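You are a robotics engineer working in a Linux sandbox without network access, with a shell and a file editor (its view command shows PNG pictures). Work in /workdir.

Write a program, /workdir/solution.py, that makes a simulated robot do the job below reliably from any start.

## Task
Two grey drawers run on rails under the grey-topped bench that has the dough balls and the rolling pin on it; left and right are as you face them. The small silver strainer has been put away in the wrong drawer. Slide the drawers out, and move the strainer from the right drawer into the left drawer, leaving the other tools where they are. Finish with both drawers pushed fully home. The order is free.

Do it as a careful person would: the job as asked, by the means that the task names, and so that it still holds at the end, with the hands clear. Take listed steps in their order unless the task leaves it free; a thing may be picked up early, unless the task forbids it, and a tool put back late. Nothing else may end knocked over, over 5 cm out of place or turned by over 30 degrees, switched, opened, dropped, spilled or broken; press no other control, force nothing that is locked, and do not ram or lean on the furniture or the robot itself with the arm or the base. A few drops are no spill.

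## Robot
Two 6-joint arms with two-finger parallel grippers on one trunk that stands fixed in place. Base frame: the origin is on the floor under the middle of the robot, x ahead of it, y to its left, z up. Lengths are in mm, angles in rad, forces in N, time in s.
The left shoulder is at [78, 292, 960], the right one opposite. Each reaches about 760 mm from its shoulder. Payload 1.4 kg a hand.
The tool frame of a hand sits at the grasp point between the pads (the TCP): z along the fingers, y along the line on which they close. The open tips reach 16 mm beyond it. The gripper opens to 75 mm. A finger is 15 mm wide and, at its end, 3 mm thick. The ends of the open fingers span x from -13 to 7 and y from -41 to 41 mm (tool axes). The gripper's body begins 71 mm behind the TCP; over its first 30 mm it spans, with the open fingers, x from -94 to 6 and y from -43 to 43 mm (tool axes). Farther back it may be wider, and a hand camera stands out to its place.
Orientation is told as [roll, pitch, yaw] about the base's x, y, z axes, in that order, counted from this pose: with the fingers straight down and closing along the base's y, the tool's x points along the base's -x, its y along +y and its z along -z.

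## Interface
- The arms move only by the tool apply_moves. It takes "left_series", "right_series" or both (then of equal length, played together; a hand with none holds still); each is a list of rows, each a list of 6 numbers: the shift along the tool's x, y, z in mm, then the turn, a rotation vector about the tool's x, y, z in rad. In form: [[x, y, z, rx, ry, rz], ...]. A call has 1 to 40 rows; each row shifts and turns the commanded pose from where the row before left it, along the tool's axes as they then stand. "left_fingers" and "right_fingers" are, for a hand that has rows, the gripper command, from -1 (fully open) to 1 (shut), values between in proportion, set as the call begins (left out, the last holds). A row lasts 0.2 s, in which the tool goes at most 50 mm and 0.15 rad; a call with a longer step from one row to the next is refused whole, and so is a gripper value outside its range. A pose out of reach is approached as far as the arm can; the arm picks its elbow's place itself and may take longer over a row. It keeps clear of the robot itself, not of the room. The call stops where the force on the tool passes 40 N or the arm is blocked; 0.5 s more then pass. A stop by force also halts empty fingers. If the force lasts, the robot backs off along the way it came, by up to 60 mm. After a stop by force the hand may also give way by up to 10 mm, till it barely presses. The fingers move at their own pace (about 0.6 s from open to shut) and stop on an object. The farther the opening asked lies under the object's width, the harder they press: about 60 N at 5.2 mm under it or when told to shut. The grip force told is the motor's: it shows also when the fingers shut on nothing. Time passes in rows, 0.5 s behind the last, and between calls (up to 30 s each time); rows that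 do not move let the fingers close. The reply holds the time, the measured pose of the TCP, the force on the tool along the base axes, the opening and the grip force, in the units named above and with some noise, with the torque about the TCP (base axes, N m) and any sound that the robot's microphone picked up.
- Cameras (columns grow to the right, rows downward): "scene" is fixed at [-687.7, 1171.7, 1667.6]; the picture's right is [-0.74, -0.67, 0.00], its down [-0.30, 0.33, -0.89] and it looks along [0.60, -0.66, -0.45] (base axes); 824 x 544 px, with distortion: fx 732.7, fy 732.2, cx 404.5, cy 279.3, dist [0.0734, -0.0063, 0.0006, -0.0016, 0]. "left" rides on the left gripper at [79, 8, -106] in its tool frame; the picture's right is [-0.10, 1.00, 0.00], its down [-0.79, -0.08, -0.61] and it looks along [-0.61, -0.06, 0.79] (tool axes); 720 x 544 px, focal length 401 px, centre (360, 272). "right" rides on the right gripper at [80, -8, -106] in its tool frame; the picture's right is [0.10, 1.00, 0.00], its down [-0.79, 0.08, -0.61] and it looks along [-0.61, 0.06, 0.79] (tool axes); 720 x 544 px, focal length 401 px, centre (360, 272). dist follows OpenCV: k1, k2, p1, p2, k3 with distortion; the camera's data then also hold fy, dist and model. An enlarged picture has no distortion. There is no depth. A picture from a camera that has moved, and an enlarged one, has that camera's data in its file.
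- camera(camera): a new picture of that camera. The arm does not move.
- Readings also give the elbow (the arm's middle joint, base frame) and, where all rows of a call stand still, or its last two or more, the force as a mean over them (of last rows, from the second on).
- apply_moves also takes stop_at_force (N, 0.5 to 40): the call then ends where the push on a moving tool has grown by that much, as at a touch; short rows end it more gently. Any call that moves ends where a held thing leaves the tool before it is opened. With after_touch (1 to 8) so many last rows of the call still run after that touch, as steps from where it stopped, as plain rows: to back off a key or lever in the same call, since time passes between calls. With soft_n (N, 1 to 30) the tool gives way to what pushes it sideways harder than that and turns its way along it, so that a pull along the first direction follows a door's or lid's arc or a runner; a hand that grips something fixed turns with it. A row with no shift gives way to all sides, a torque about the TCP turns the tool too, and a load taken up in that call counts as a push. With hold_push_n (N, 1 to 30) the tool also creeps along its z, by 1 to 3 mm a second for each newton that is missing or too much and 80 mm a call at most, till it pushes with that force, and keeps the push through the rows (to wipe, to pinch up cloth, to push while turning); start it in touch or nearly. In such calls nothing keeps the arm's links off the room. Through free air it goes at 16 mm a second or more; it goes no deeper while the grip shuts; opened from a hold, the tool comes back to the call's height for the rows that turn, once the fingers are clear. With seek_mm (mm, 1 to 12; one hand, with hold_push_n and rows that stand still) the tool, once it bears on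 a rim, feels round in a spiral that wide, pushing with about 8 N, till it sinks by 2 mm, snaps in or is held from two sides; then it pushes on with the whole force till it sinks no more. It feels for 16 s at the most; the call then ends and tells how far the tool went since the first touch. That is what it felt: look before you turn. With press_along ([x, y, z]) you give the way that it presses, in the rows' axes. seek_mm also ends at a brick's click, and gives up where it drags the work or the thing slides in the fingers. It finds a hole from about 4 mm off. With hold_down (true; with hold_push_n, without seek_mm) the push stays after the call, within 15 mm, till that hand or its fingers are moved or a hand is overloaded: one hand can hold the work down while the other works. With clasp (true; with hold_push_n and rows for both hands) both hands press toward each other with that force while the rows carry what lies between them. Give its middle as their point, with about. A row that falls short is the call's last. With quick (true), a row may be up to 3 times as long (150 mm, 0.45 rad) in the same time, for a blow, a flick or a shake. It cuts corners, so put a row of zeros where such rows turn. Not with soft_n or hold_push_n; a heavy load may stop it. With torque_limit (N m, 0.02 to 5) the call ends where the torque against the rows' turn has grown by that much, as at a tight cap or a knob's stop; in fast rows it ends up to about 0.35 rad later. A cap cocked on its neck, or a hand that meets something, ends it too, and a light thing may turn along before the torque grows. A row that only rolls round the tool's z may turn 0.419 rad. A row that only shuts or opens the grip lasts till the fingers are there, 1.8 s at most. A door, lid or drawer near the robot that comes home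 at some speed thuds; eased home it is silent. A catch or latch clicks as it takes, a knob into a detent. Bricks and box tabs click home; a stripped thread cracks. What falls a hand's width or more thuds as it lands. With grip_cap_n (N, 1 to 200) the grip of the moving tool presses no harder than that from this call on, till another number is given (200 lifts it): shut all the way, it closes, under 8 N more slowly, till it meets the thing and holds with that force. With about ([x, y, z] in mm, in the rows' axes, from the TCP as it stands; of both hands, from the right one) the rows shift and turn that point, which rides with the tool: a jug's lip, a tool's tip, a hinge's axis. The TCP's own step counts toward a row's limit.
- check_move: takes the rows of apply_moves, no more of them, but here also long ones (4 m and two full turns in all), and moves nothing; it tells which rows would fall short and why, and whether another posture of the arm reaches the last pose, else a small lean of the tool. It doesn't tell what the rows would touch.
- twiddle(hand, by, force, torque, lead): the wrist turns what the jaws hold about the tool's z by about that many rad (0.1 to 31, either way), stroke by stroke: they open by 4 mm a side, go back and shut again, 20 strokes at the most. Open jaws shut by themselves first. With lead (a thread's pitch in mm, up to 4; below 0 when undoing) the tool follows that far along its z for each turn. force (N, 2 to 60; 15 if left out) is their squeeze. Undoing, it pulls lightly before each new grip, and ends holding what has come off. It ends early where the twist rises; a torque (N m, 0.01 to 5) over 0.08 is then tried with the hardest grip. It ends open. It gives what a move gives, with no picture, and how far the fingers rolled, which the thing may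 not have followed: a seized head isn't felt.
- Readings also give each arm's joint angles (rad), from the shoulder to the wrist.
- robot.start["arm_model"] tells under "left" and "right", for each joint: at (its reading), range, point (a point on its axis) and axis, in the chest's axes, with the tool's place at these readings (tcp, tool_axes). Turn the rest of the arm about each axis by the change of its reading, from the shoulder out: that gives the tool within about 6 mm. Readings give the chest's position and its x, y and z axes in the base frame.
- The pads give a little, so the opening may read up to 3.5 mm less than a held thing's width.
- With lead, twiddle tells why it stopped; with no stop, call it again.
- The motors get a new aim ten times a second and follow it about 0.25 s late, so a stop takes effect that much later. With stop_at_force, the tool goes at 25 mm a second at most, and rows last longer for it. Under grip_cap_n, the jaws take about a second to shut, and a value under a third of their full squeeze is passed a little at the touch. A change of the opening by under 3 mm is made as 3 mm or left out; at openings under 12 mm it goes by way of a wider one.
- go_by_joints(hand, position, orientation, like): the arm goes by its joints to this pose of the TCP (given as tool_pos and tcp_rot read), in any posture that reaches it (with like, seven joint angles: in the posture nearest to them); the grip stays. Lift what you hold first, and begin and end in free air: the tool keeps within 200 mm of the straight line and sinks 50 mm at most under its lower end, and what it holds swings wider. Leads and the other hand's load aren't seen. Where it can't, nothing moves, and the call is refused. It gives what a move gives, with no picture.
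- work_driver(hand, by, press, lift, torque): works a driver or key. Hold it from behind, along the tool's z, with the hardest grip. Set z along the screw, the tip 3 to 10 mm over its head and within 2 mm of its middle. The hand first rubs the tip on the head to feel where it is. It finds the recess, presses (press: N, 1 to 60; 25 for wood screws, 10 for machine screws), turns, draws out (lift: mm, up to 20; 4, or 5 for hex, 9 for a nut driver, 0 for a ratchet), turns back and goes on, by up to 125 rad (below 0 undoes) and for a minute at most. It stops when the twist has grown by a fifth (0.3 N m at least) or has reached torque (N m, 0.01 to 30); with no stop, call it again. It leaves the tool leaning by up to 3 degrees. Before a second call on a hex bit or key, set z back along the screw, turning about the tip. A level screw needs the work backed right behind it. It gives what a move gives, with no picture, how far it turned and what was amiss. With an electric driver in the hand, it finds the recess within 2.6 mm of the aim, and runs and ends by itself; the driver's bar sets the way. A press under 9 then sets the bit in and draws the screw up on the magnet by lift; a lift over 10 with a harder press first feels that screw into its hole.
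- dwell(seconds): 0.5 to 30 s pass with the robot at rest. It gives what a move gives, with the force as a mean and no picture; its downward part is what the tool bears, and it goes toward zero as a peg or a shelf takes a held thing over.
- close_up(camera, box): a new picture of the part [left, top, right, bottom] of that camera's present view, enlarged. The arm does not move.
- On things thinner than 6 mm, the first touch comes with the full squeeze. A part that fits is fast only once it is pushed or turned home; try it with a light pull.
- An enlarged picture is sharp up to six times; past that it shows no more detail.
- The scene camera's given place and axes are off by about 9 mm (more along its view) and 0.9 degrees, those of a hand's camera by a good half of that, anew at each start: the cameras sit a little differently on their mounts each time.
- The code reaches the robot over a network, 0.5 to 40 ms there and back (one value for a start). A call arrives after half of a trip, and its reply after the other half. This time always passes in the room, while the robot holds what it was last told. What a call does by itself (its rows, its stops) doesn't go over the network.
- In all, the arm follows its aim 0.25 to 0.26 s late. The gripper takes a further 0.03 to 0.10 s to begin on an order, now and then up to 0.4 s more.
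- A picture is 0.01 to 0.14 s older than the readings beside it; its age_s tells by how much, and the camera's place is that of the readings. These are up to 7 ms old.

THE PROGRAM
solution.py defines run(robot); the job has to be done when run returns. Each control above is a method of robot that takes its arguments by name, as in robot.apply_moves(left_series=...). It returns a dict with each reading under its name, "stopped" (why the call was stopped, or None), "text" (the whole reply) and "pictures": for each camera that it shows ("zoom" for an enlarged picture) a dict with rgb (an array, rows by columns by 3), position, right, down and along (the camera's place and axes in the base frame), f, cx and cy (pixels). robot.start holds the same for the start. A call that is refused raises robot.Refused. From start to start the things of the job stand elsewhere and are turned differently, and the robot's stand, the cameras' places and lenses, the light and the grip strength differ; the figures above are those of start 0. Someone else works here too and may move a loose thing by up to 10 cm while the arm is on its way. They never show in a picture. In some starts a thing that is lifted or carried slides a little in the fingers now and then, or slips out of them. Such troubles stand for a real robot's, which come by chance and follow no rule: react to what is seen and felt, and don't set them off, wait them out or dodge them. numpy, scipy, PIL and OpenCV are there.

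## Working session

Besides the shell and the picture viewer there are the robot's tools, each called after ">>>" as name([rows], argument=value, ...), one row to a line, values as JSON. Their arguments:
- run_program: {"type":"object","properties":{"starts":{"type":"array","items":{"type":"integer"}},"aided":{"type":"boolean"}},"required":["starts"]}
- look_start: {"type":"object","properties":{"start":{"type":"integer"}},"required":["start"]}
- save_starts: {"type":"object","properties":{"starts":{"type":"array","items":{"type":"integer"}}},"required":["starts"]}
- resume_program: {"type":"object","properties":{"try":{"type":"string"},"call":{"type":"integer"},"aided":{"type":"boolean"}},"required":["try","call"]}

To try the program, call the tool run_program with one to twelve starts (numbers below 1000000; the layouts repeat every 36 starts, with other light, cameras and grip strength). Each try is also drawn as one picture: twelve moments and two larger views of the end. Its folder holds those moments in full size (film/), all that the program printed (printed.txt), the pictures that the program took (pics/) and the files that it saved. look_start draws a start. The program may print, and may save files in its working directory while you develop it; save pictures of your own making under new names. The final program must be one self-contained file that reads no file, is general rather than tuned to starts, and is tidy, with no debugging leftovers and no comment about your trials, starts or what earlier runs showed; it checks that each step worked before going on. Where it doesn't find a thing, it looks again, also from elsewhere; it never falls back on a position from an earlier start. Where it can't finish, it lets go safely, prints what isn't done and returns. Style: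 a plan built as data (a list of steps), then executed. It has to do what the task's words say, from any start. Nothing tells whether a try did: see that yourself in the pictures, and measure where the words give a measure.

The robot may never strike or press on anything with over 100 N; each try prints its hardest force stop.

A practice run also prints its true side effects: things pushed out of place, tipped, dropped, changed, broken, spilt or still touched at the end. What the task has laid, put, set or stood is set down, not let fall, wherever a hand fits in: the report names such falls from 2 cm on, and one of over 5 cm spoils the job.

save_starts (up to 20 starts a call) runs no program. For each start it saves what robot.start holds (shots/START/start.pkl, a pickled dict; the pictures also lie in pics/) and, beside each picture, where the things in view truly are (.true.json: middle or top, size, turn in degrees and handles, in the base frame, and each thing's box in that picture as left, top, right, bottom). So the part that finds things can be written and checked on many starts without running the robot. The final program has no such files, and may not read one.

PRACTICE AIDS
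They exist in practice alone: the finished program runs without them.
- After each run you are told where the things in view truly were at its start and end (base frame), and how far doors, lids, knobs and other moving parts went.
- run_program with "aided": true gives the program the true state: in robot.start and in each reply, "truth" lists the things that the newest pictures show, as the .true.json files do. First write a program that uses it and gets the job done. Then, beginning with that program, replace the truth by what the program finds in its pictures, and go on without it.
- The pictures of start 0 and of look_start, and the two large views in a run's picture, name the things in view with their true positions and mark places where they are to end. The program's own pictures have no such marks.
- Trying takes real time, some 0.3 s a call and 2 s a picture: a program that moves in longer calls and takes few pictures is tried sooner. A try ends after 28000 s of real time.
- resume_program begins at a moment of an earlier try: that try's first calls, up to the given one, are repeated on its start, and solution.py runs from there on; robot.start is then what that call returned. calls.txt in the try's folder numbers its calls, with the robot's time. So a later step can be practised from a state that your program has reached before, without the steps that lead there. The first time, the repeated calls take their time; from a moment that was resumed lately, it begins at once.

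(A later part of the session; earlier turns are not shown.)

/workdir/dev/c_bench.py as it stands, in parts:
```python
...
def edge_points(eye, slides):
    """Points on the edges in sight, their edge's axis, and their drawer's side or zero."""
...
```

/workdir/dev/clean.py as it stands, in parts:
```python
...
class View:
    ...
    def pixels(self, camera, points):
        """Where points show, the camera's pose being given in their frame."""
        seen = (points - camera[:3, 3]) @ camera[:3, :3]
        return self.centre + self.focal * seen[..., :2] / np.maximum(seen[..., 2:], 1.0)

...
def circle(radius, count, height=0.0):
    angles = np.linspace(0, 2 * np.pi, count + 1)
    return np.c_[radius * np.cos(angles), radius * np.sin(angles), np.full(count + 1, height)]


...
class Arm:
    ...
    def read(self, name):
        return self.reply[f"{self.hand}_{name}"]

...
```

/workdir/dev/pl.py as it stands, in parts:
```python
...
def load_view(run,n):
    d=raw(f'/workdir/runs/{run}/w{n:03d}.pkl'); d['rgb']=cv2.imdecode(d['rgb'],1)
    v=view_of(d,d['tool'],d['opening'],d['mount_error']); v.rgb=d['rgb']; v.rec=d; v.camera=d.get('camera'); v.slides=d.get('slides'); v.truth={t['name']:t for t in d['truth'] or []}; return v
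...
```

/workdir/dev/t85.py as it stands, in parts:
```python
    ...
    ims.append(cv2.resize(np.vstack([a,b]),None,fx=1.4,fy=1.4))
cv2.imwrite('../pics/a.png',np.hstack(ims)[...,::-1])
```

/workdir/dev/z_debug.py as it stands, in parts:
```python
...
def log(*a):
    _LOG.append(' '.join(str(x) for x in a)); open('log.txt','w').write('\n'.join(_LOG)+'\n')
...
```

```bash
cd /workdir; cat > dev/brief.sh <<'EOF'
for d in /workdir/runs/$1_start*; do echo "== $d"; grep -E "^TRANSFER|TROUBLE|EXTRA" $d/log.txt | grep -v "EXTRA \['heard: thud'\]" | cut -c1-260; grep "^LOOK" $d/log.txt | grep -E "\] -?[0-9.]+ [0-9]+ \[" | tail -1 | sed 's/.*slides//' ; done
EOF
sh dev/brief.sh 031
```

```text
== /workdir/runs/031_start1076
TRANSFER 3.11 right width 14 [-77.5   0.    6.1] z [ 5.   0.  -8.7] out [-75.   0.  55.] to [   2.4 -148.   730. ] -10 in [-75.   0.  70.] 18.9s
TRANSFER 3.00 right width 14 [-59.    0.    6.3] z [ 4.2  0.  -9.1] out [-75.   0.  55.] to [ -5.6 -92.  730. ] 0 in [-50.   0.  70.] 18.9s
TRANSFER 2.61 left width 14 [-59.    0.9   6.3] z [ 4.2 -1.3 -9. ] out [-75.   0.  70.] to [ -5.3 228.  730. ] 0 in [-50.   0.  70.] 8.3s
TROUBLE in run_rows the left arm was stopped: stopped in row 3 (left hand): the held thing left the tool; the commanded pose is now the measured one
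TROUBLE in command the left arm was stopped: stopped in row 3 (left hand): the held thing left the tool; the commanded pose is now the measured one
TROUBLE in follow the left arm was stopped: stopped in row 3 (left hand): the held thing left the tool; the commanded pose is now the measured one
TRANSFER 5.18 left width 14 [-57.8   0.9   6.7] z [ 2.6 -1.3 -9.6] out [-25.   0.  70.] to [-206.5   68.   730. ] -90 in [ 0.  0. 55.] 8.2s
TROUBLE in sight_strainer the strainer is no longer where it was seen
TRANSFER 4.30 left width 14 [-78.5   0.7   5.3] z [ 6.4 -1.1 -7.6] out [-75.   0.  70.] to [-102.2  236.   730. ] -20 in [ 0.  0. 70.] 8.5s
 [  1.2 111.9] [0.0, 110.5] [769.0, 253.0, 720.0] -21.0 3 [694.0, 745.0]
== /workdir/runs/031_start1088
TRANSFER 1.79 left width 14 [-59.5   0.8   6. ] z [ 5.  -1.2 -8.6] out [-75.   0.  70.] to [ -5.4 236.  730. ] 10 in [-50.   0.  70.] 10.1s
TROUBLE in run_rows the left arm was stopped: stopped in row 1 (left hand): the force on the tool passed its limit at 40 N (the readings are from after the stop); the commanded pose is now the measured one
TROUBLE in command the left arm was stopped: stopped in row 1 (left hand): the force on the tool passed its limit at 40 N (the readings are from after the stop); the commanded pose is now the measured one
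TROUBLE in follow the left arm was stopped: stopped in row 1 (left hand): the force on the tool passed its limit at 40 N (the readings are from after the stop); the commanded pose is now the measured one
TROUBLE in run_rows the left arm was stopped: stopped in row 2 (left hand): the force on the tool passed its limit at 40 N (the readings are from after the stop); the commanded pose is now the measured one
TROUBLE in command the left arm was stopped: stopped in row 2 (left hand): the force on the tool passed its limit at 40 N (the readings are from after the stop); the commanded pose is now the measured one
TROUBLE in follow the left arm was stopped: stopped in row 2 (left hand): the force on the tool passed its limit at 40 N (the readings are from after the stop); the commanded pose is now the measured one
TRANSFER 3.12 right width 14 [-59.    0.    6.3] z [ 4.2  0.  -9.1] out [-75.   0.  55.] to [ -50.4 -196.   730. ] -30 in [ 0.  0. 70.] 19.4s
TRANSFER 1.82 left width 14 [-59.    0.9   6.3] z [ 4.2 -1.3 -9. ] out [ 0.  0. 70.] to [ -5.3 236.  730. ] 10 in [-50.   0.  70.] 9.9s
TROUBLE in run_rows the left arm was stopped: stopped in row 2 (left hand): the held thing left the tool; the commanded pose is now the measured one
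TROUBLE in command the left arm was stopped: stopped in row 2 (left hand): the held thing left the tool; the commanded pose is now the measured one
TROUBLE in follow the left arm was stopped: stopped in row 2 (left hand): the held thing left the tool; the commanded pose is now the measured one
TRANSFER 2.86 left width 14 [-75.2  -1.    6.8] z [ 1.7  1.4 -9.8] out [ 0.  0. 70.] to [-12.7 228.  730. ] 0 in [-50.   0.  70.] 19.2s
 [-0.8  0.1] [0.0, 0.0] [876.0, 279.0, 720.0] 1.0 3 [694.0, 745.0]
== /workdir/runs/031_start1089
TRANSFER 5.31 right width 4 [ 2.4 33.7  3.1] z [-6.  -1.7 -7.8] out [-50.   0.  35.] to [-196.2  124.   730. ] 180 in [ 0.  0. 55.] 18.3s
 [  0.7 320.3] [0.0, 319.4] [790.0, 130.0, 720.0] -178.0 3 [694.0, 745.0]
== /workdir/runs/031_start1090
TRANSFER 5.03 right width 4 [ 13.5 -30.2   3.2] z [-5.7 -2.1 -8. ] out [-50.   0.  35.] to [-190.6  124.   731. ] 180 in [ 0.  0. 70.] 18.1s
TROUBLE in run_rows the right arm was stopped: stopped in row 2 (right hand): the held thing left the tool; the commanded pose is now the measured one
TROUBLE in command the right arm was stopped: stopped in row 2 (right hand): the held thing left the tool; the commanded pose is now the measured one
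TROUBLE in follow the right arm was stopped: stopped in row 2 (right hand): the held thing left the tool; the commanded pose is now the measured one
TRANSFER 4.55 left width 4 [-18.9 -27.2   2.6] z [-5.9  4.9 -6.4] out [-25.   0.  70.] to [-174.9  284.   731. ] 150 in [ 0.  0. 70.] 20.1s
 [  2.1 309. ] [0.0, 306.8] [801.0, 246.0, 723.0] 154.0 16 [688.0, 759.0]
== /workdir/runs/031_start1091
TRANSFER 5.08 right width 4 [ 13.5 -30.2   3.2] z [-5.7 -2.1 -8. ] out [-50.   0.  70.] to [-187.2  124.   731. ] 180 in [ 0.  0. 55.] 19.4s
 [  0.1 307.4] [0.0, 306.4] [787.0, 142.0, 720.0] -172.0 3 [694.0, 745.0]
== /workdir/runs/031_start1093
TRANSFER 3.34 right width 4 [ 23.1 -23.7   3.2] z [-4.6 -3.9 -8. ] out [-25.   0.  35.] to [-195.   252.   731.9] 170 in [ 0.  0. 70.] 18.2s
 [  0.1 171.5] [0.0, 167.5] [757.0, 292.0, 727.0] 175.0 15 [691.0, 762.0]
== /workdir/runs/031_start1095
TRANSFER 4.03 left width 4 [  3.1 -33.    2.6] z [-7.7 -0.  -6.4] out [-50.   0.  70.] to [-177.7  252.   730. ] 170 in [ 0.  0. 70.] 18.9s
 [  0.6 314.2] [0.0, 312.0] [817.0, 348.0, 721.0] 177.0 17 [688.0, 755.0]
== /workdir/runs/031_start1096
  r 69.5 5 [-271.1 -185.2  787.6] lag [51.7 -4.5  5.5] [-1.2 -9.   0.8] F [18.1 -6.6  0.9] op 20.0 53.1 EXTRA ["right hand out of reach, approached as far as the arm can: row 4 (row 4: the arm would meet the robot's body; short by 3.0 mm and 0.0 rad)"]
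TRANSFER 2.10 left width 14 [-55.4   1.    6.9] z [-0.9 -1.4 -9.9] out [ 0.  0. 70.] to [-98.3 236.  730. ] 0 in [ 0.  0. 70.] 21.6s
 [-0.3 -1. ] [0.0, 0.0] [688.0, 288.0, 720.0] 0.0 3 [694.0, 745.0]
== /workdir/runs/031_start1103
  l 131.3 2 [-260.6  172.4  791.1] lag [ 63.2 -10.3   8.2] [ -2.7 -11.7  -0.4] F [16.8  3.  -9.7] op 20.6 53.8 EXTRA ["left hand out of reach, approached as far as the arm can: row 2 (row 2: the arm would meet the robot's body; short by 3.0 mm and 0.0 rad)"]
TRANSFER 1.73 left width 14 [-50.3  -0.    4. ] z [-8.2  0.  -5.7] out [-25.   0.  70.] to [-98.6 236.  730. ] 170 in [-25.   0.  70.] 9.3s
 [  0.3 311.4] [0.0, 308.8] [760.0, 328.0, 720.0] 172.0 3 [694.0, 745.0]
== /workdir/runs/031_start1106
TRANSFER 1.81 left width 4 [ 13.1 -31.2   3.6] z [-4.5  0.4 -8.9] out [ 0.  0. 70.] to [-189.  252.  730.] 170 in [ 0.  0. 70.] 8.4s
 [  1.  317.7] [0.0, 316.2] [688.0, 292.0, 722.0] 169.0 19 [687.0, 756.0]
== /workdir/runs/031_start1113
TRANSFER 4.01 right width 14 [-59.5   0.    6.1] z [ 5.   0.  -8.7] out [-75.   0.  70.] to [-189.6 -180.   730. ] -80 in [ 0.  0. 70.] 25.2s
TRANSFER 3.83 right width 4 [12.8 30.5  3.7] z [-3.8  1.4 -9.1] out [ 0.  0. 70.] to [-203.4  124.   730. ] -170 in [ 0.  0. 55.] 20.8s
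 [  1.5 312.8] [0.0, 314.4] [837.0, 73.0, 720.0] -170.0 3 [694.0, 745.0]
== /workdir/runs/031_start1114
TRANSFER 2.85 right width 14 [-59.    0.    6.3] z [ 4.2  0.  -9.1] out [-75.   0.  55.] to [ -55.8 -196.   730. ] -40 in [ 0.  0. 70.] 20.8s
TRANSFER 1.94 left width 14 [-59.5   0.8   6. ] z [ 5.  -1.2 -8.6] out [ 0.  0. 70.] to [ -6. 236. 730.] 10 in [-50.   0.  70.] 9.9s
 [  3.1 217.5] [0.1, 218.2] [865.0, 226.0, 720.0] 10.0 3 [694.0, 745.0]
```

```bash
cd /workdir && awk '/^TRANSFER/{f++} f==1' runs/031_start1088/log.txt | cut -c1-200 | grep -v "follow miss" | head -70; cat runs/031_start1088/calls.txt | sed -n 1,3p
```

```text
TRANSFER 1.79 left width 14 [-59.5   0.8   6. ] z [ 5.  -1.2 -8.6] out [-75.   0.  70.] to [ -5.4 236.  730. ] 10 in [-50.   0.  70.] 10.1s
  r 160.3 0 [-246.7 -254.8  936.9] lag [ 1.1 -0.1  0.3] [ 0.  -0.2  0.1] F [3.2 0.4 0.5] op 74.8 0.2
  r 164.0 15 [-352.2 -480.2 1031.4] lag [-0.5  1.6 -0.2] [ 0.2 -0.5 -0.2] F [-0.3  1.7 -1.2] op 74.8 0.1
  l 164.7 0 [-360.5  383.3 1026.7] lag [1.  1.2 0.5] [-0.  -0.2  0.1] F [5.1 0.4 4. ] op 74.5 0.1
  l 168.3 14 [-117.9  227.4  847.1] lag [-3.5  0.9  2.8] [-0.3 -0.  -0.2] F [-4.8  0.3  1. ] op 74.5 0.1
LOOK 19 left good [0, 0, 86] 0.84 0.82 corr [ 3.3 -7.1 -4.1] [ 0.1  0.4 -1.3] off [-3.6  7.6  8.1] slides [314.4 318.4] [312.7, 317.6] [565.0, -126.0, 720.0] -5.0 3 [694.0, 745.0]
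  l 169.7 0 [-115.   220.8  842.5] lag [-0.4  0.5 -0.5] [-0.1  0.2 -0. ] F [ 1.5  0.8 -0.2] op 74.5 0.0
  l 173.7 16 [-144.5 -174.8  836.8] lag [ 0.1 -1.3  2.8] [-1.  -0.7 -0. ] F [-7.9  8.5 -0.6] op 74.5 0.0
LOOK 20 left good [0, 0, 58] 0.02 0.54 corr [-11.8  -1.1 -14.2] [-1.2 -5.8  4.9] off [ 8.2  8.5 22.3] slides [314.4 318.4] [312.7, 317.6] [565.0, -126.0, 720.0] -5.0 3 [694.0, 745.0]
  l 176.1 4 [-156.5 -176.   821.8] lag [-0.1 -1.4  2. ] [-0.7 -0.5 -0.1] F [-6.1  5.5  0.3] op 36.7 0.1
  l 177.0 2 [-154.4 -177.1  815.6] lag [-2.1 -3.4  5.7] [-0.2 -0.9 -0.3] F [-8.1  8.1  0.1] op 36.7 0.0
  l 178.1 3 [-147.4 -173.7  804.2] lag [-0.2 -2.   6.4] [-0.4 -0.7 -0.4] F [-6.6  7.  -0.4] op 36.7 0.1
  l 179.1 2 [-144.7 -172.4  790.7] lag [-0.8 -1.2  4.2] [-0.  -0.8 -0.1] F [-7.5  6.3 -0.1] op 36.7 0.0
PEEK 21 [ -6.5 -20.2  -1.4] [ 0.3 -3.7 -1.5] 0.66 0.81 [312.7, 317.6] [565.0, -126.0, 720.0] -5.0 3 [694.0, 745.0]
  SIGHT True [ 5.7 18.7  5.1]
  l 180.4 2 [-131.2 -158.8  792.7] lag [-3.  -3.3  5.2] [-0.5  0.  -0. ] F [-9.3  8.5  1.2] op 36.7 0.0
  l 181.6 3 [-118.8 -161.7  790.6] lag [-1.8 -4.8  7.9] [-1.  -0.1 -0.3] F [-0.7  0.7  0.8] op 36.7 0.1
  l 182.5 2 [-109.4 -162.2  784. ] lag [-2.1 -3.9  7.2] [-0.7 -0.1 -0.3] F [-8.5  8.9  1.6] op 36.7 0.0
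  l 183.5 2 [-100.  -162.4  776.6] lag [-2.7 -1.3  4.2] [-0.2  0.3 -0.3] F [-8.5  6.9  1. ] op 36.7 0.1
  l 184.4 2 [ -86. -170.  777.] lag [ 0.9 -4.5  7.1] [-1.1 -0.4 -0.3] F [-10.9   9.7   0.7] op 36.7 0.0
  l 185.3 2 [ -78.3 -168.6  769.6] lag [ 0.8 -1.6  4.9] [-0.5  0.1  0.1] F [ 4.5 -4.9 -0.3] op 36.7 0.0
  l 186.3 2 [ -71.2 -172.   767.3] lag [-1.3 -0.9  5.8] [-0.8 -0.  -0.4] F [-9.4  9.2  1.6] op 36.7 0.0
PEEK 22 [-0.  -1.7  1.8] [-1.2  0.3 -2.1] 0.64 0.72 [312.7, 317.6] [565.0, -126.0, 720.0] -5.0 3 [694.0, 745.0]
  SIGHT True [-0.1 -0.3 -2. ]
  l 187.6 1 [ -72.  -171.3  755.3] lag [-3.8  1.4 -5.9] [ 0.   0.8 -0.3] F [-21.   19.2   1.1] op 36.7 0.1
  l 189.3 0 [ -87.9 -160.6  716.5] lag [ -4.5   3.9 -12.1] [1.1 1.1 0. ] F [ 3.1 -3.8 -1.7] op 36.7 0.0
TROUBLE in run_rows the left arm was stopped: stopped in row 1 (left hand): the force on the tool passed its limit at 40 N (the readings are from after the stop); the commanded pose is now the measure
TROUBLE in command the left arm was stopped: stopped in row 1 (left hand): the force on the tool passed its limit at 40 N (the readings are from after the stop); the commanded pose is now the measured
TROUBLE in follow the left arm was stopped: stopped in row 1 (left hand): the force on the tool passed its limit at 40 N (the readings are from after the stop); the commanded pose is now the measured 
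  l 190.0 0 [ -82.8 -166.3  724.5] lag [ 5.1 -5.7  8. ] [-1.4 -1.3 -0.1] F [ 7.7 -8.1  0.7] op 36.7 0.1
  l 191.3 4 [ -85.  -164.6  725. ] lag [ 2.9 -4.   8.5] [-1.2 -1.  -0.2] F [-5.6  6.5  2.7] op 25.5 0.3
  l 192.2 2 [ -84.5 -163.6  725.8] lag [-1.7  0.  -4.7] [ 0.3  0.5 -0.2] F [ 3.5 -4.6 -1.4] op 25.5 0.1
  l 193.4 3 [ -76.9 -167.2  749.3] lag [-2.   1.7 -3.1] [ 0.1  0.4 -0. ] F [-7.7  7.7  1.6] op 25.5 0.1
  l 195.0 0 [ -86.6 -159.5  729.3] lag [-0.6 -0.7  0.6] [-0.1 -0.1 -0.1] F [-8.2  8.3  2. ] op 25.5 0.0
TROUBLE in run_rows the left arm was stopped: stopped in row 2 (left hand): the force on the tool passed its limit at 40 N (the readings are from after the stop); the commanded pose is now the measure
TROUBLE in command the left arm was stopped: stopped in row 2 (left hand): the force on the tool passed its limit at 40 N (the readings are from after the stop); the commanded pose is now the measured
TROUBLE in follow the left arm was stopped: stopped in row 2 (left hand): the force on the tool passed its limit at 40 N (the readings are from after the stop); the commanded pose is now the measured 
  l 196.1 0 [ -85.6 -160.2  733.3] lag [ 0.9 -0.7  4. ] [-0.1 -0.1 -0. ] F [-8.8  8.4  2.2] op 25.5 0.0
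  l 200.6 19 [-244.6  178.6  932. ] lag [ 0.4 -1.4  0.2] [ 0.3 -0.2  0.2] F [ 5.8 -1.7  1.6] op 25.5 0.0
  l 202.4 4 [-245.9  178.8  931.7] lag [-0.9 -1.2 -0.1] [0.2 0.2 0.3] F [ 0.6 -1.4  0.8] op 75.1 0.0
LOOK 23 left good [90, 24, 106] 0.86 0.86 corr [  4.7 -12.5  17.2] [ 1.9  6.1 -1.9] off [-2.2  2.8  2. ] slides [313.7 318.4] [312.7, 317.6] [569.0, -134.0, 720.0] -7.0 3 [694.0, 745.0]
  l 203.9 0 [-241.2  166.   948.6] lag [ 0.  -0.2 -0.3] [0.1 0.  0. ] F [-0.1 -0.7 -0.2] op 75.1 0.1
  l 206.0 7 [-236.9  250.7  906.5] lag [ 0.2 -0.5 -1.2] [0.4 0.4 0.3] F [ 5.7 -0.9  1.2] op 75.1 0.0
LOOK 24 left good [90, 6, 72] 0.73 0.73 corr [ 0.  -4.7  1. ] [ 0.8 -0.1 -0.4] off [-2.1  7.4  1. ] slides [314.  318.4] [312.7, 317.6] [569.0, -134.0, 720.0] -7.0 3 [694.0, 745.0]
  l 207.6 0 [-237.6  245.9  906.6] lag [-0.7 -0.1 -0.9] [ 0.   0.1 -0.1] F [-0.7 -1.  -0.3] op 75.1 0.1
  l 209.7 7 [-204.3  180.7  937. ] lag [-2.7  0.7  1.2] [-0.4 -0.2  0. ] F [-2.1  2.1 -0.2] op 75.1 0.0
LOOK 25 left good [0, 0, 175] 0.93 0.93 corr [ 0.3  4.6 -2.5] [-0.7 -0.1 -0.1] off [-2.5  2.8  3.5] slides [314.  318.4] [312.7, 317.6] [569.0, -134.0, 720.0] -7.0 3 [694.0, 745.0]
  l 211.2 0 [-203.9  185.5  934.7] lag [0.1 0.2 0.2] [-0.1 -0.   0.1] F [ 0.5 -0.7 -0.3] op 75.1 0.0
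  l 214.5 13 [-235.3  125.   950.7] lag [ 1.3  2.1 -2. ] [ 0.7  0.4 -0.2] F [2.  0.6 0.2] op 75.1 0.1
LOOK 26 left good [92, 0, 94] 0.79 0.79 corr [-3.6  1.4 -0.7] [-0.4  0.   0.1] off [1.1 1.3 4.2] slides [315.2 318.4] [312.7, 317.6] [569.0, -134.0, 720.0] -7.0 3 [694.0, 745.0]
  l 216.4 0 [-239.2  126.9  949.9] lag [-0.3  0.5 -0.1] [-0.1  0.1 -0. ] F [ 1.4  0.4 -0.2] op 75.1 0.1
  l 221.1 20 [-359.2  381.8 1025. ] lag [ 0.7 -2.3 -0.8] [-0.4 -0.3 -0. ] F [-4.4 -2.8 -4.3] op 75.1 0.0
  r 221.8 0 [-351.4 -480.7 1031.7] lag [ 0.8 -0.5  0.3] [-0.1 -0.2 -0.1] F [ 0.6 -0.4  0.9] op 74.8 0.0
  r 225.3 14 [-253.9 -183.7  958.4] lag [-1.2 -3.7  0.6] [-0.2 -0.3  0. ] F [-6.  -3.9 -3.2] op 74.8 0.0
LOOK 27 right good [9, 50, 109] 0.79 0.79 corr [ 1.4  0.4 -0.7] [-0.1  0.1 -0.1] off [ 1.4  6.9 -0.9] slides [315.2 319.5] [312.7, 317.6] [569.0, -134.0, 720.0] -7.0 3 [694.0, 745.0]
  r 226.8 0 [-251.8 -184.3  958.5] lag [ 0.7 -1.   0.8] [-0.  -0.1 -0. ] F [2.6 1.8 1.1] op 74.8 0.0
  r 230.1 13 [-239.5 -126.1  949.7] lag [ 1.  -3.3 -3.1] [-0.7  0.4  0. ] F [4.  1.9 1.1] op 74.8 0.1
LOOK 28 right good [0, 71, 90] 0.74 0.74 corr [-0.3 -0.7 -1.3] [-0.8 -0.3 -0.2] off [1.7 7.6 0.4] slides [315.2 319.1] [312.7, 317.6] [569.0, -134.0, 720.0] -7.0 3 [694.0, 745.0]
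  r 231.6 0 [-239.9 -127.2  947.9] lag [ 0.  -0.4 -0.5] [-0.1  0.1  0. ] F [2.4 0.7 1.6] op 74.8 0.1
  r 233.5 6 [-156.1 -187.5  943.3] lag [-1.3  0.2  3.6] [-0.4 -0.4 -0.4] F [-8.2 -1.3 -1.9] op 74.8 0.1
LOOK 29 right good [0, 10, 99] 0.81 0.81 corr [ 0.6  0.4 -0.2] [-0.   0.1 -0.1] off [1.1 7.2 0.6] slides [315.2 319.1] [312.7, 317.6] [569.0, -134.0, 720.0] -7.0 3 [694.0, 745.0]
  r 234.9 0 [-154.6 -187.   943.2] lag [0.8 0.1 0.1] [ 0.1 -0.1 -0.1] F [-0.1  0.5 -1.4] op 74.8 0.0
  r 239.0 17 [-243.9 -253.5  931. ] lag [ 0.8 -0.7 -2.8] [ 0.   0.7 -0.5] F [7.4 1.7 0.6] op 74.8 0.0
LOOK 30 right good [17, 86, 71] 0.82 0.82 corr [-1.6 -0.1  1.7] [-0.2  1.   0.3] off [ 2.7  7.3 -1.1] slides [315.2 319.4] [312.7, 317.6] [569.0, -134.0, 720.0] -7.0 3 [694.0, 745.0]
STRAINER [23, 24, 25, 26] [ -2.4  82.4 730.1] -137 [13.6 -0.  55.7] [ 0.1 -0.2] 0.29 0.31 3.1s
STRAINER [23, 24, 25, 26] [ 95.2  44.1 697.7] 0 [ -0.1  -0.3 -57.3] [0.1 0.3] 0.29 0.33 2.2s
STRAINER [27, 28, 29, 30] [  -8.1 -190.1  730.8] -8 [14.  -0.2 55.6] [ 0.8 -0.4] 0.63 0.67 3.0s
STRAINER [27, 28, 29, 30] [   7.8 -193.7  698.3] -9 [ -0.2  -0.8 -57.3] [0.4 1.3] 0.43 0.45 2.2s
1 0.8 s go_by_joints
2 0.8 s check_move
3 2.7 s apply_moves
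```

```bash
cd /workdir/dev && sed -n 64,190p c_bench.py; cat > t86.py <<'EOF'
exec(open('pl.py').read())
v=load_view('031_start1088',20)
ims=[]
for cam in (v.rec['guess']@v.mount, v.camera):
    im=v.rgb.copy()
    pts,*_=edge_points(cam[:3,3],v.slides)
    for p in v.pixels(cam,pts[:,:3]).round().astype(int):
        if abs(p).max()<2000: cv2.circle(im,tuple(map(int,p)),2,(255,255,0),-1)
    ims.append(im)
cv2.imwrite('../pics/a.png',np.hstack(ims)[...,::-1])
EOF
python3 t86.py
```

```text
    rows = np.concatenate(rows)
    rows = rows[in_sight(rows[:, :3], eye, slides)]
    return rows[:, :3], rows[:, 3].astype(int), rows[:, 4].astype(int)


def line_planes(view):
    """For each line of a picture, the normal of its plane through the camera, and its length."""
    rays = view.rays(view.lines)
    lengths = np.linalg.norm(view.lines[:, 1] - view.lines[:, 0], axis=-1)
    return unit(np.cross(rays[:, 0], rays[:, 1])), lengths


def square_up(view, guess, yaw_reach):
    """The camera's rotation near a guess in which most lines run along the three axes."""
    normals, lengths = line_planes(view)
    long = np.argsort(-lengths)[:120]
    leans = turn(np.radians(grid(span(9, 1), span(9, 1), (0,))))
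    yaws = turn(np.radians(span(yaw_reach, 1))[:, None] * EZ)
    tries = (yaws[:, None] @ leans @ guess).reshape(-1, 3, 3)
    off = np.abs(tries @ normals[long].T).min(1)
    rotation = tries[np.argmax(np.maximum(1 - (off / 0.03) ** 2, 0) @ lengths[long])]
    for width in (0.015, 0.01, 0.006, 0.004, 0.004):
        turned = normals @ rotation.T
        axes = np.eye(3)[np.abs(turned).argmin(1)]
        off = (turned * axes).sum(-1)
        weight = lengths * np.exp(-0.25 * (off / width) ** 2)
        rotation = turn(fit_step(np.cross(turned, axes), off, weight, np.ones(3))) @ rotation
    return rotation


def edge_scorer(view, rotation, blur):
    """A function that tells how well edge points meet the picture's lines from many places."""
    normals, _ = line_planes(view)
    maps = []
    for axis in range(3):
        blank = np.ones(view.grey.shape, np.uint8)
        lines = view.lines[np.abs(normals @ rotation[axis]) < 0.03]
        cv2.polylines(blank, lines.round().astype(np.int32), False, 0)
        distance = np.minimum(cv2.distanceTransform(blank, cv2.DIST_L2, 3), 100)
        maps.append((np.exp(-0.5 * (distance / blur) ** 2) - 0.45) * view.clear)

    def score(points, axes, eyes):
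        pixels = view.pixels(pose(rotation), points - eyes[:, None])
        return sum(sample(maps[axis], pixels[:, axes == axis]).sum(-1) for axis in range(3))
    return score


@dataclass
class Fix:
    """A camera's pose in the bench frame, the drawers' slides, and how well the edges agree."""
    camera: np.ndarray
    slides: dict
    met: dict
    share: float

    @property
    def good(self):
        return self.share > 0.5 and sum(self.met.values()) > 40


def search_edges(view, guess, slides, slide_doubt, reach):
    """The camera's place within reach of its guessed one, and the drawers' slides within their
    doubt, at which the most edges meet lines."""
    score, slides = edge_scorer(view, guess[:3, :3], 2.5), dict(slides)
    eye, shifts = guess[:3, 3], grid(*[span(reach, 2.5)] * 3)
    for _ in range(2):
        gain = score(*edge_points(eye, slides)[:2], guess[:3, 3] + shifts)
        eye = guess[:3, 3] + shifts[np.argmax(gain - 10 * ((shifts / reach) ** 2).sum(-1))]
        for name, side in SIDE.items():
            points, axes, owners = edge_points(eye, slides)
            more = span(slide_doubt[name], 2)
            own = (owners == side) & (axes != 0)
            gain = score(points[own], axes[own], eye + more[:, None] * EX) - np.abs(more) / 10
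            slides[name] += more[np.argmax(gain)]
    return eye, slides


def nearest_lines(view, pixels, headings):
    """How far each pixel lies beside the nearest line with its heading, and that line's normal."""
    starts, lengths = view.lines[:, 0], line_planes(view)[1]
    ways = unit(view.lines[:, 1] - starts)
    normals = ways[:, ::-1] * (1, -1)
    along, off = [((pixels[:, None] - starts) * way).sum(-1) for way in (ways, normals)]
    parallel = np.abs(headings @ normals.T) < 0.03 + 1.5 / lengths
    off = np.where(parallel & (along > -3) & (along < lengths + 3), off, 99)
    nearest = np.abs(off).argmin(1)
    return off[np.arange(len(off)), nearest], normals[nearest]


def fit_edges(view, guess, slides, slide_doubt, reach=10.0):
    """Moves the camera from its guessed pose, and slides the drawers, till the edges fit. The
    unknowns are the camera's place in mm, its turn in mrad, and the two slides."""
    eye, slides = search_edges(view, guess, slides, slide_doubt, reach)
    camera = pose(guess[:3, :3], eye)
    doubt = np.r_[[0.4 * reach] * 3, [2] * 3, [min(slide_doubt[name], 3) + 0.01 for name in SIDE]]
    for width in (3, 3, 2, 2, 1.5, 1.5):
        points, axes, owners = edge_points(camera[:3, 3], slides)
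        pixels = view.pixels(camera, points)
        shown = sample(view.clear, pixels) > 0.5
        points, axes, owners, pixels = points[shown], axes[shown], owners[shown], pixels[shown]
        headings = unit(view.pixels(camera, points + np.eye(3)[axes]) - pixels)
        off, normals = nearest_lines(view, pixels, headings)
        motions = [-axis for axis in np.eye(3)]
        motions += [-np.cross(axis, points - camera[:3, 3]) / 1000 for axis in np.eye(3)]
        motions += [-EX * (owners == side)[:, None] for side in SIDE.values()]
        rates = np.transpose([((view.pixels(camera, points + motion) - pixels) * normals).sum(-1)
                              for motion in motions])
        turned = turn_vector(camera[:3, :3] @ guess[:3, :3].T)
        gone = np.r_[camera[:3, 3] - guess[:3, 3], 1000 * turned, 0, 0]
        step = fit_step(rates, off, np.exp(-0.25 * (off / width) ** 2) / 3, doubt, gone)
        camera = pose(turn(step[3:6] / 1000) @ camera[:3, :3], camera[:3, 3] + step[:3])
        slides = {name: slides[name] + more for name, more in zip(SIDE, step[6:])}
    close = np.abs(off) < 2
    met = {name: int((close & (owners == side) & (axes != 0)).sum()) for name, side in SIDE.items()}
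    return Fix(camera, slides, {**met, "rest": int(close.sum()) - sum(met.values())},
               close.sum() / max(len(close), 1))


def find_bench(view):
    """Searches a picture for the two shut drawers, wherever they are before the camera."""
    read = view.tool @ view.mount
    squared = square_up(view, read[:3, :3], 45)
    found = []
    for quarter in (-90, 0, 90):
        rotation = about(EZ, quarter) @ squared
        if rotation[0, 2] < 0.2:
            continue
```

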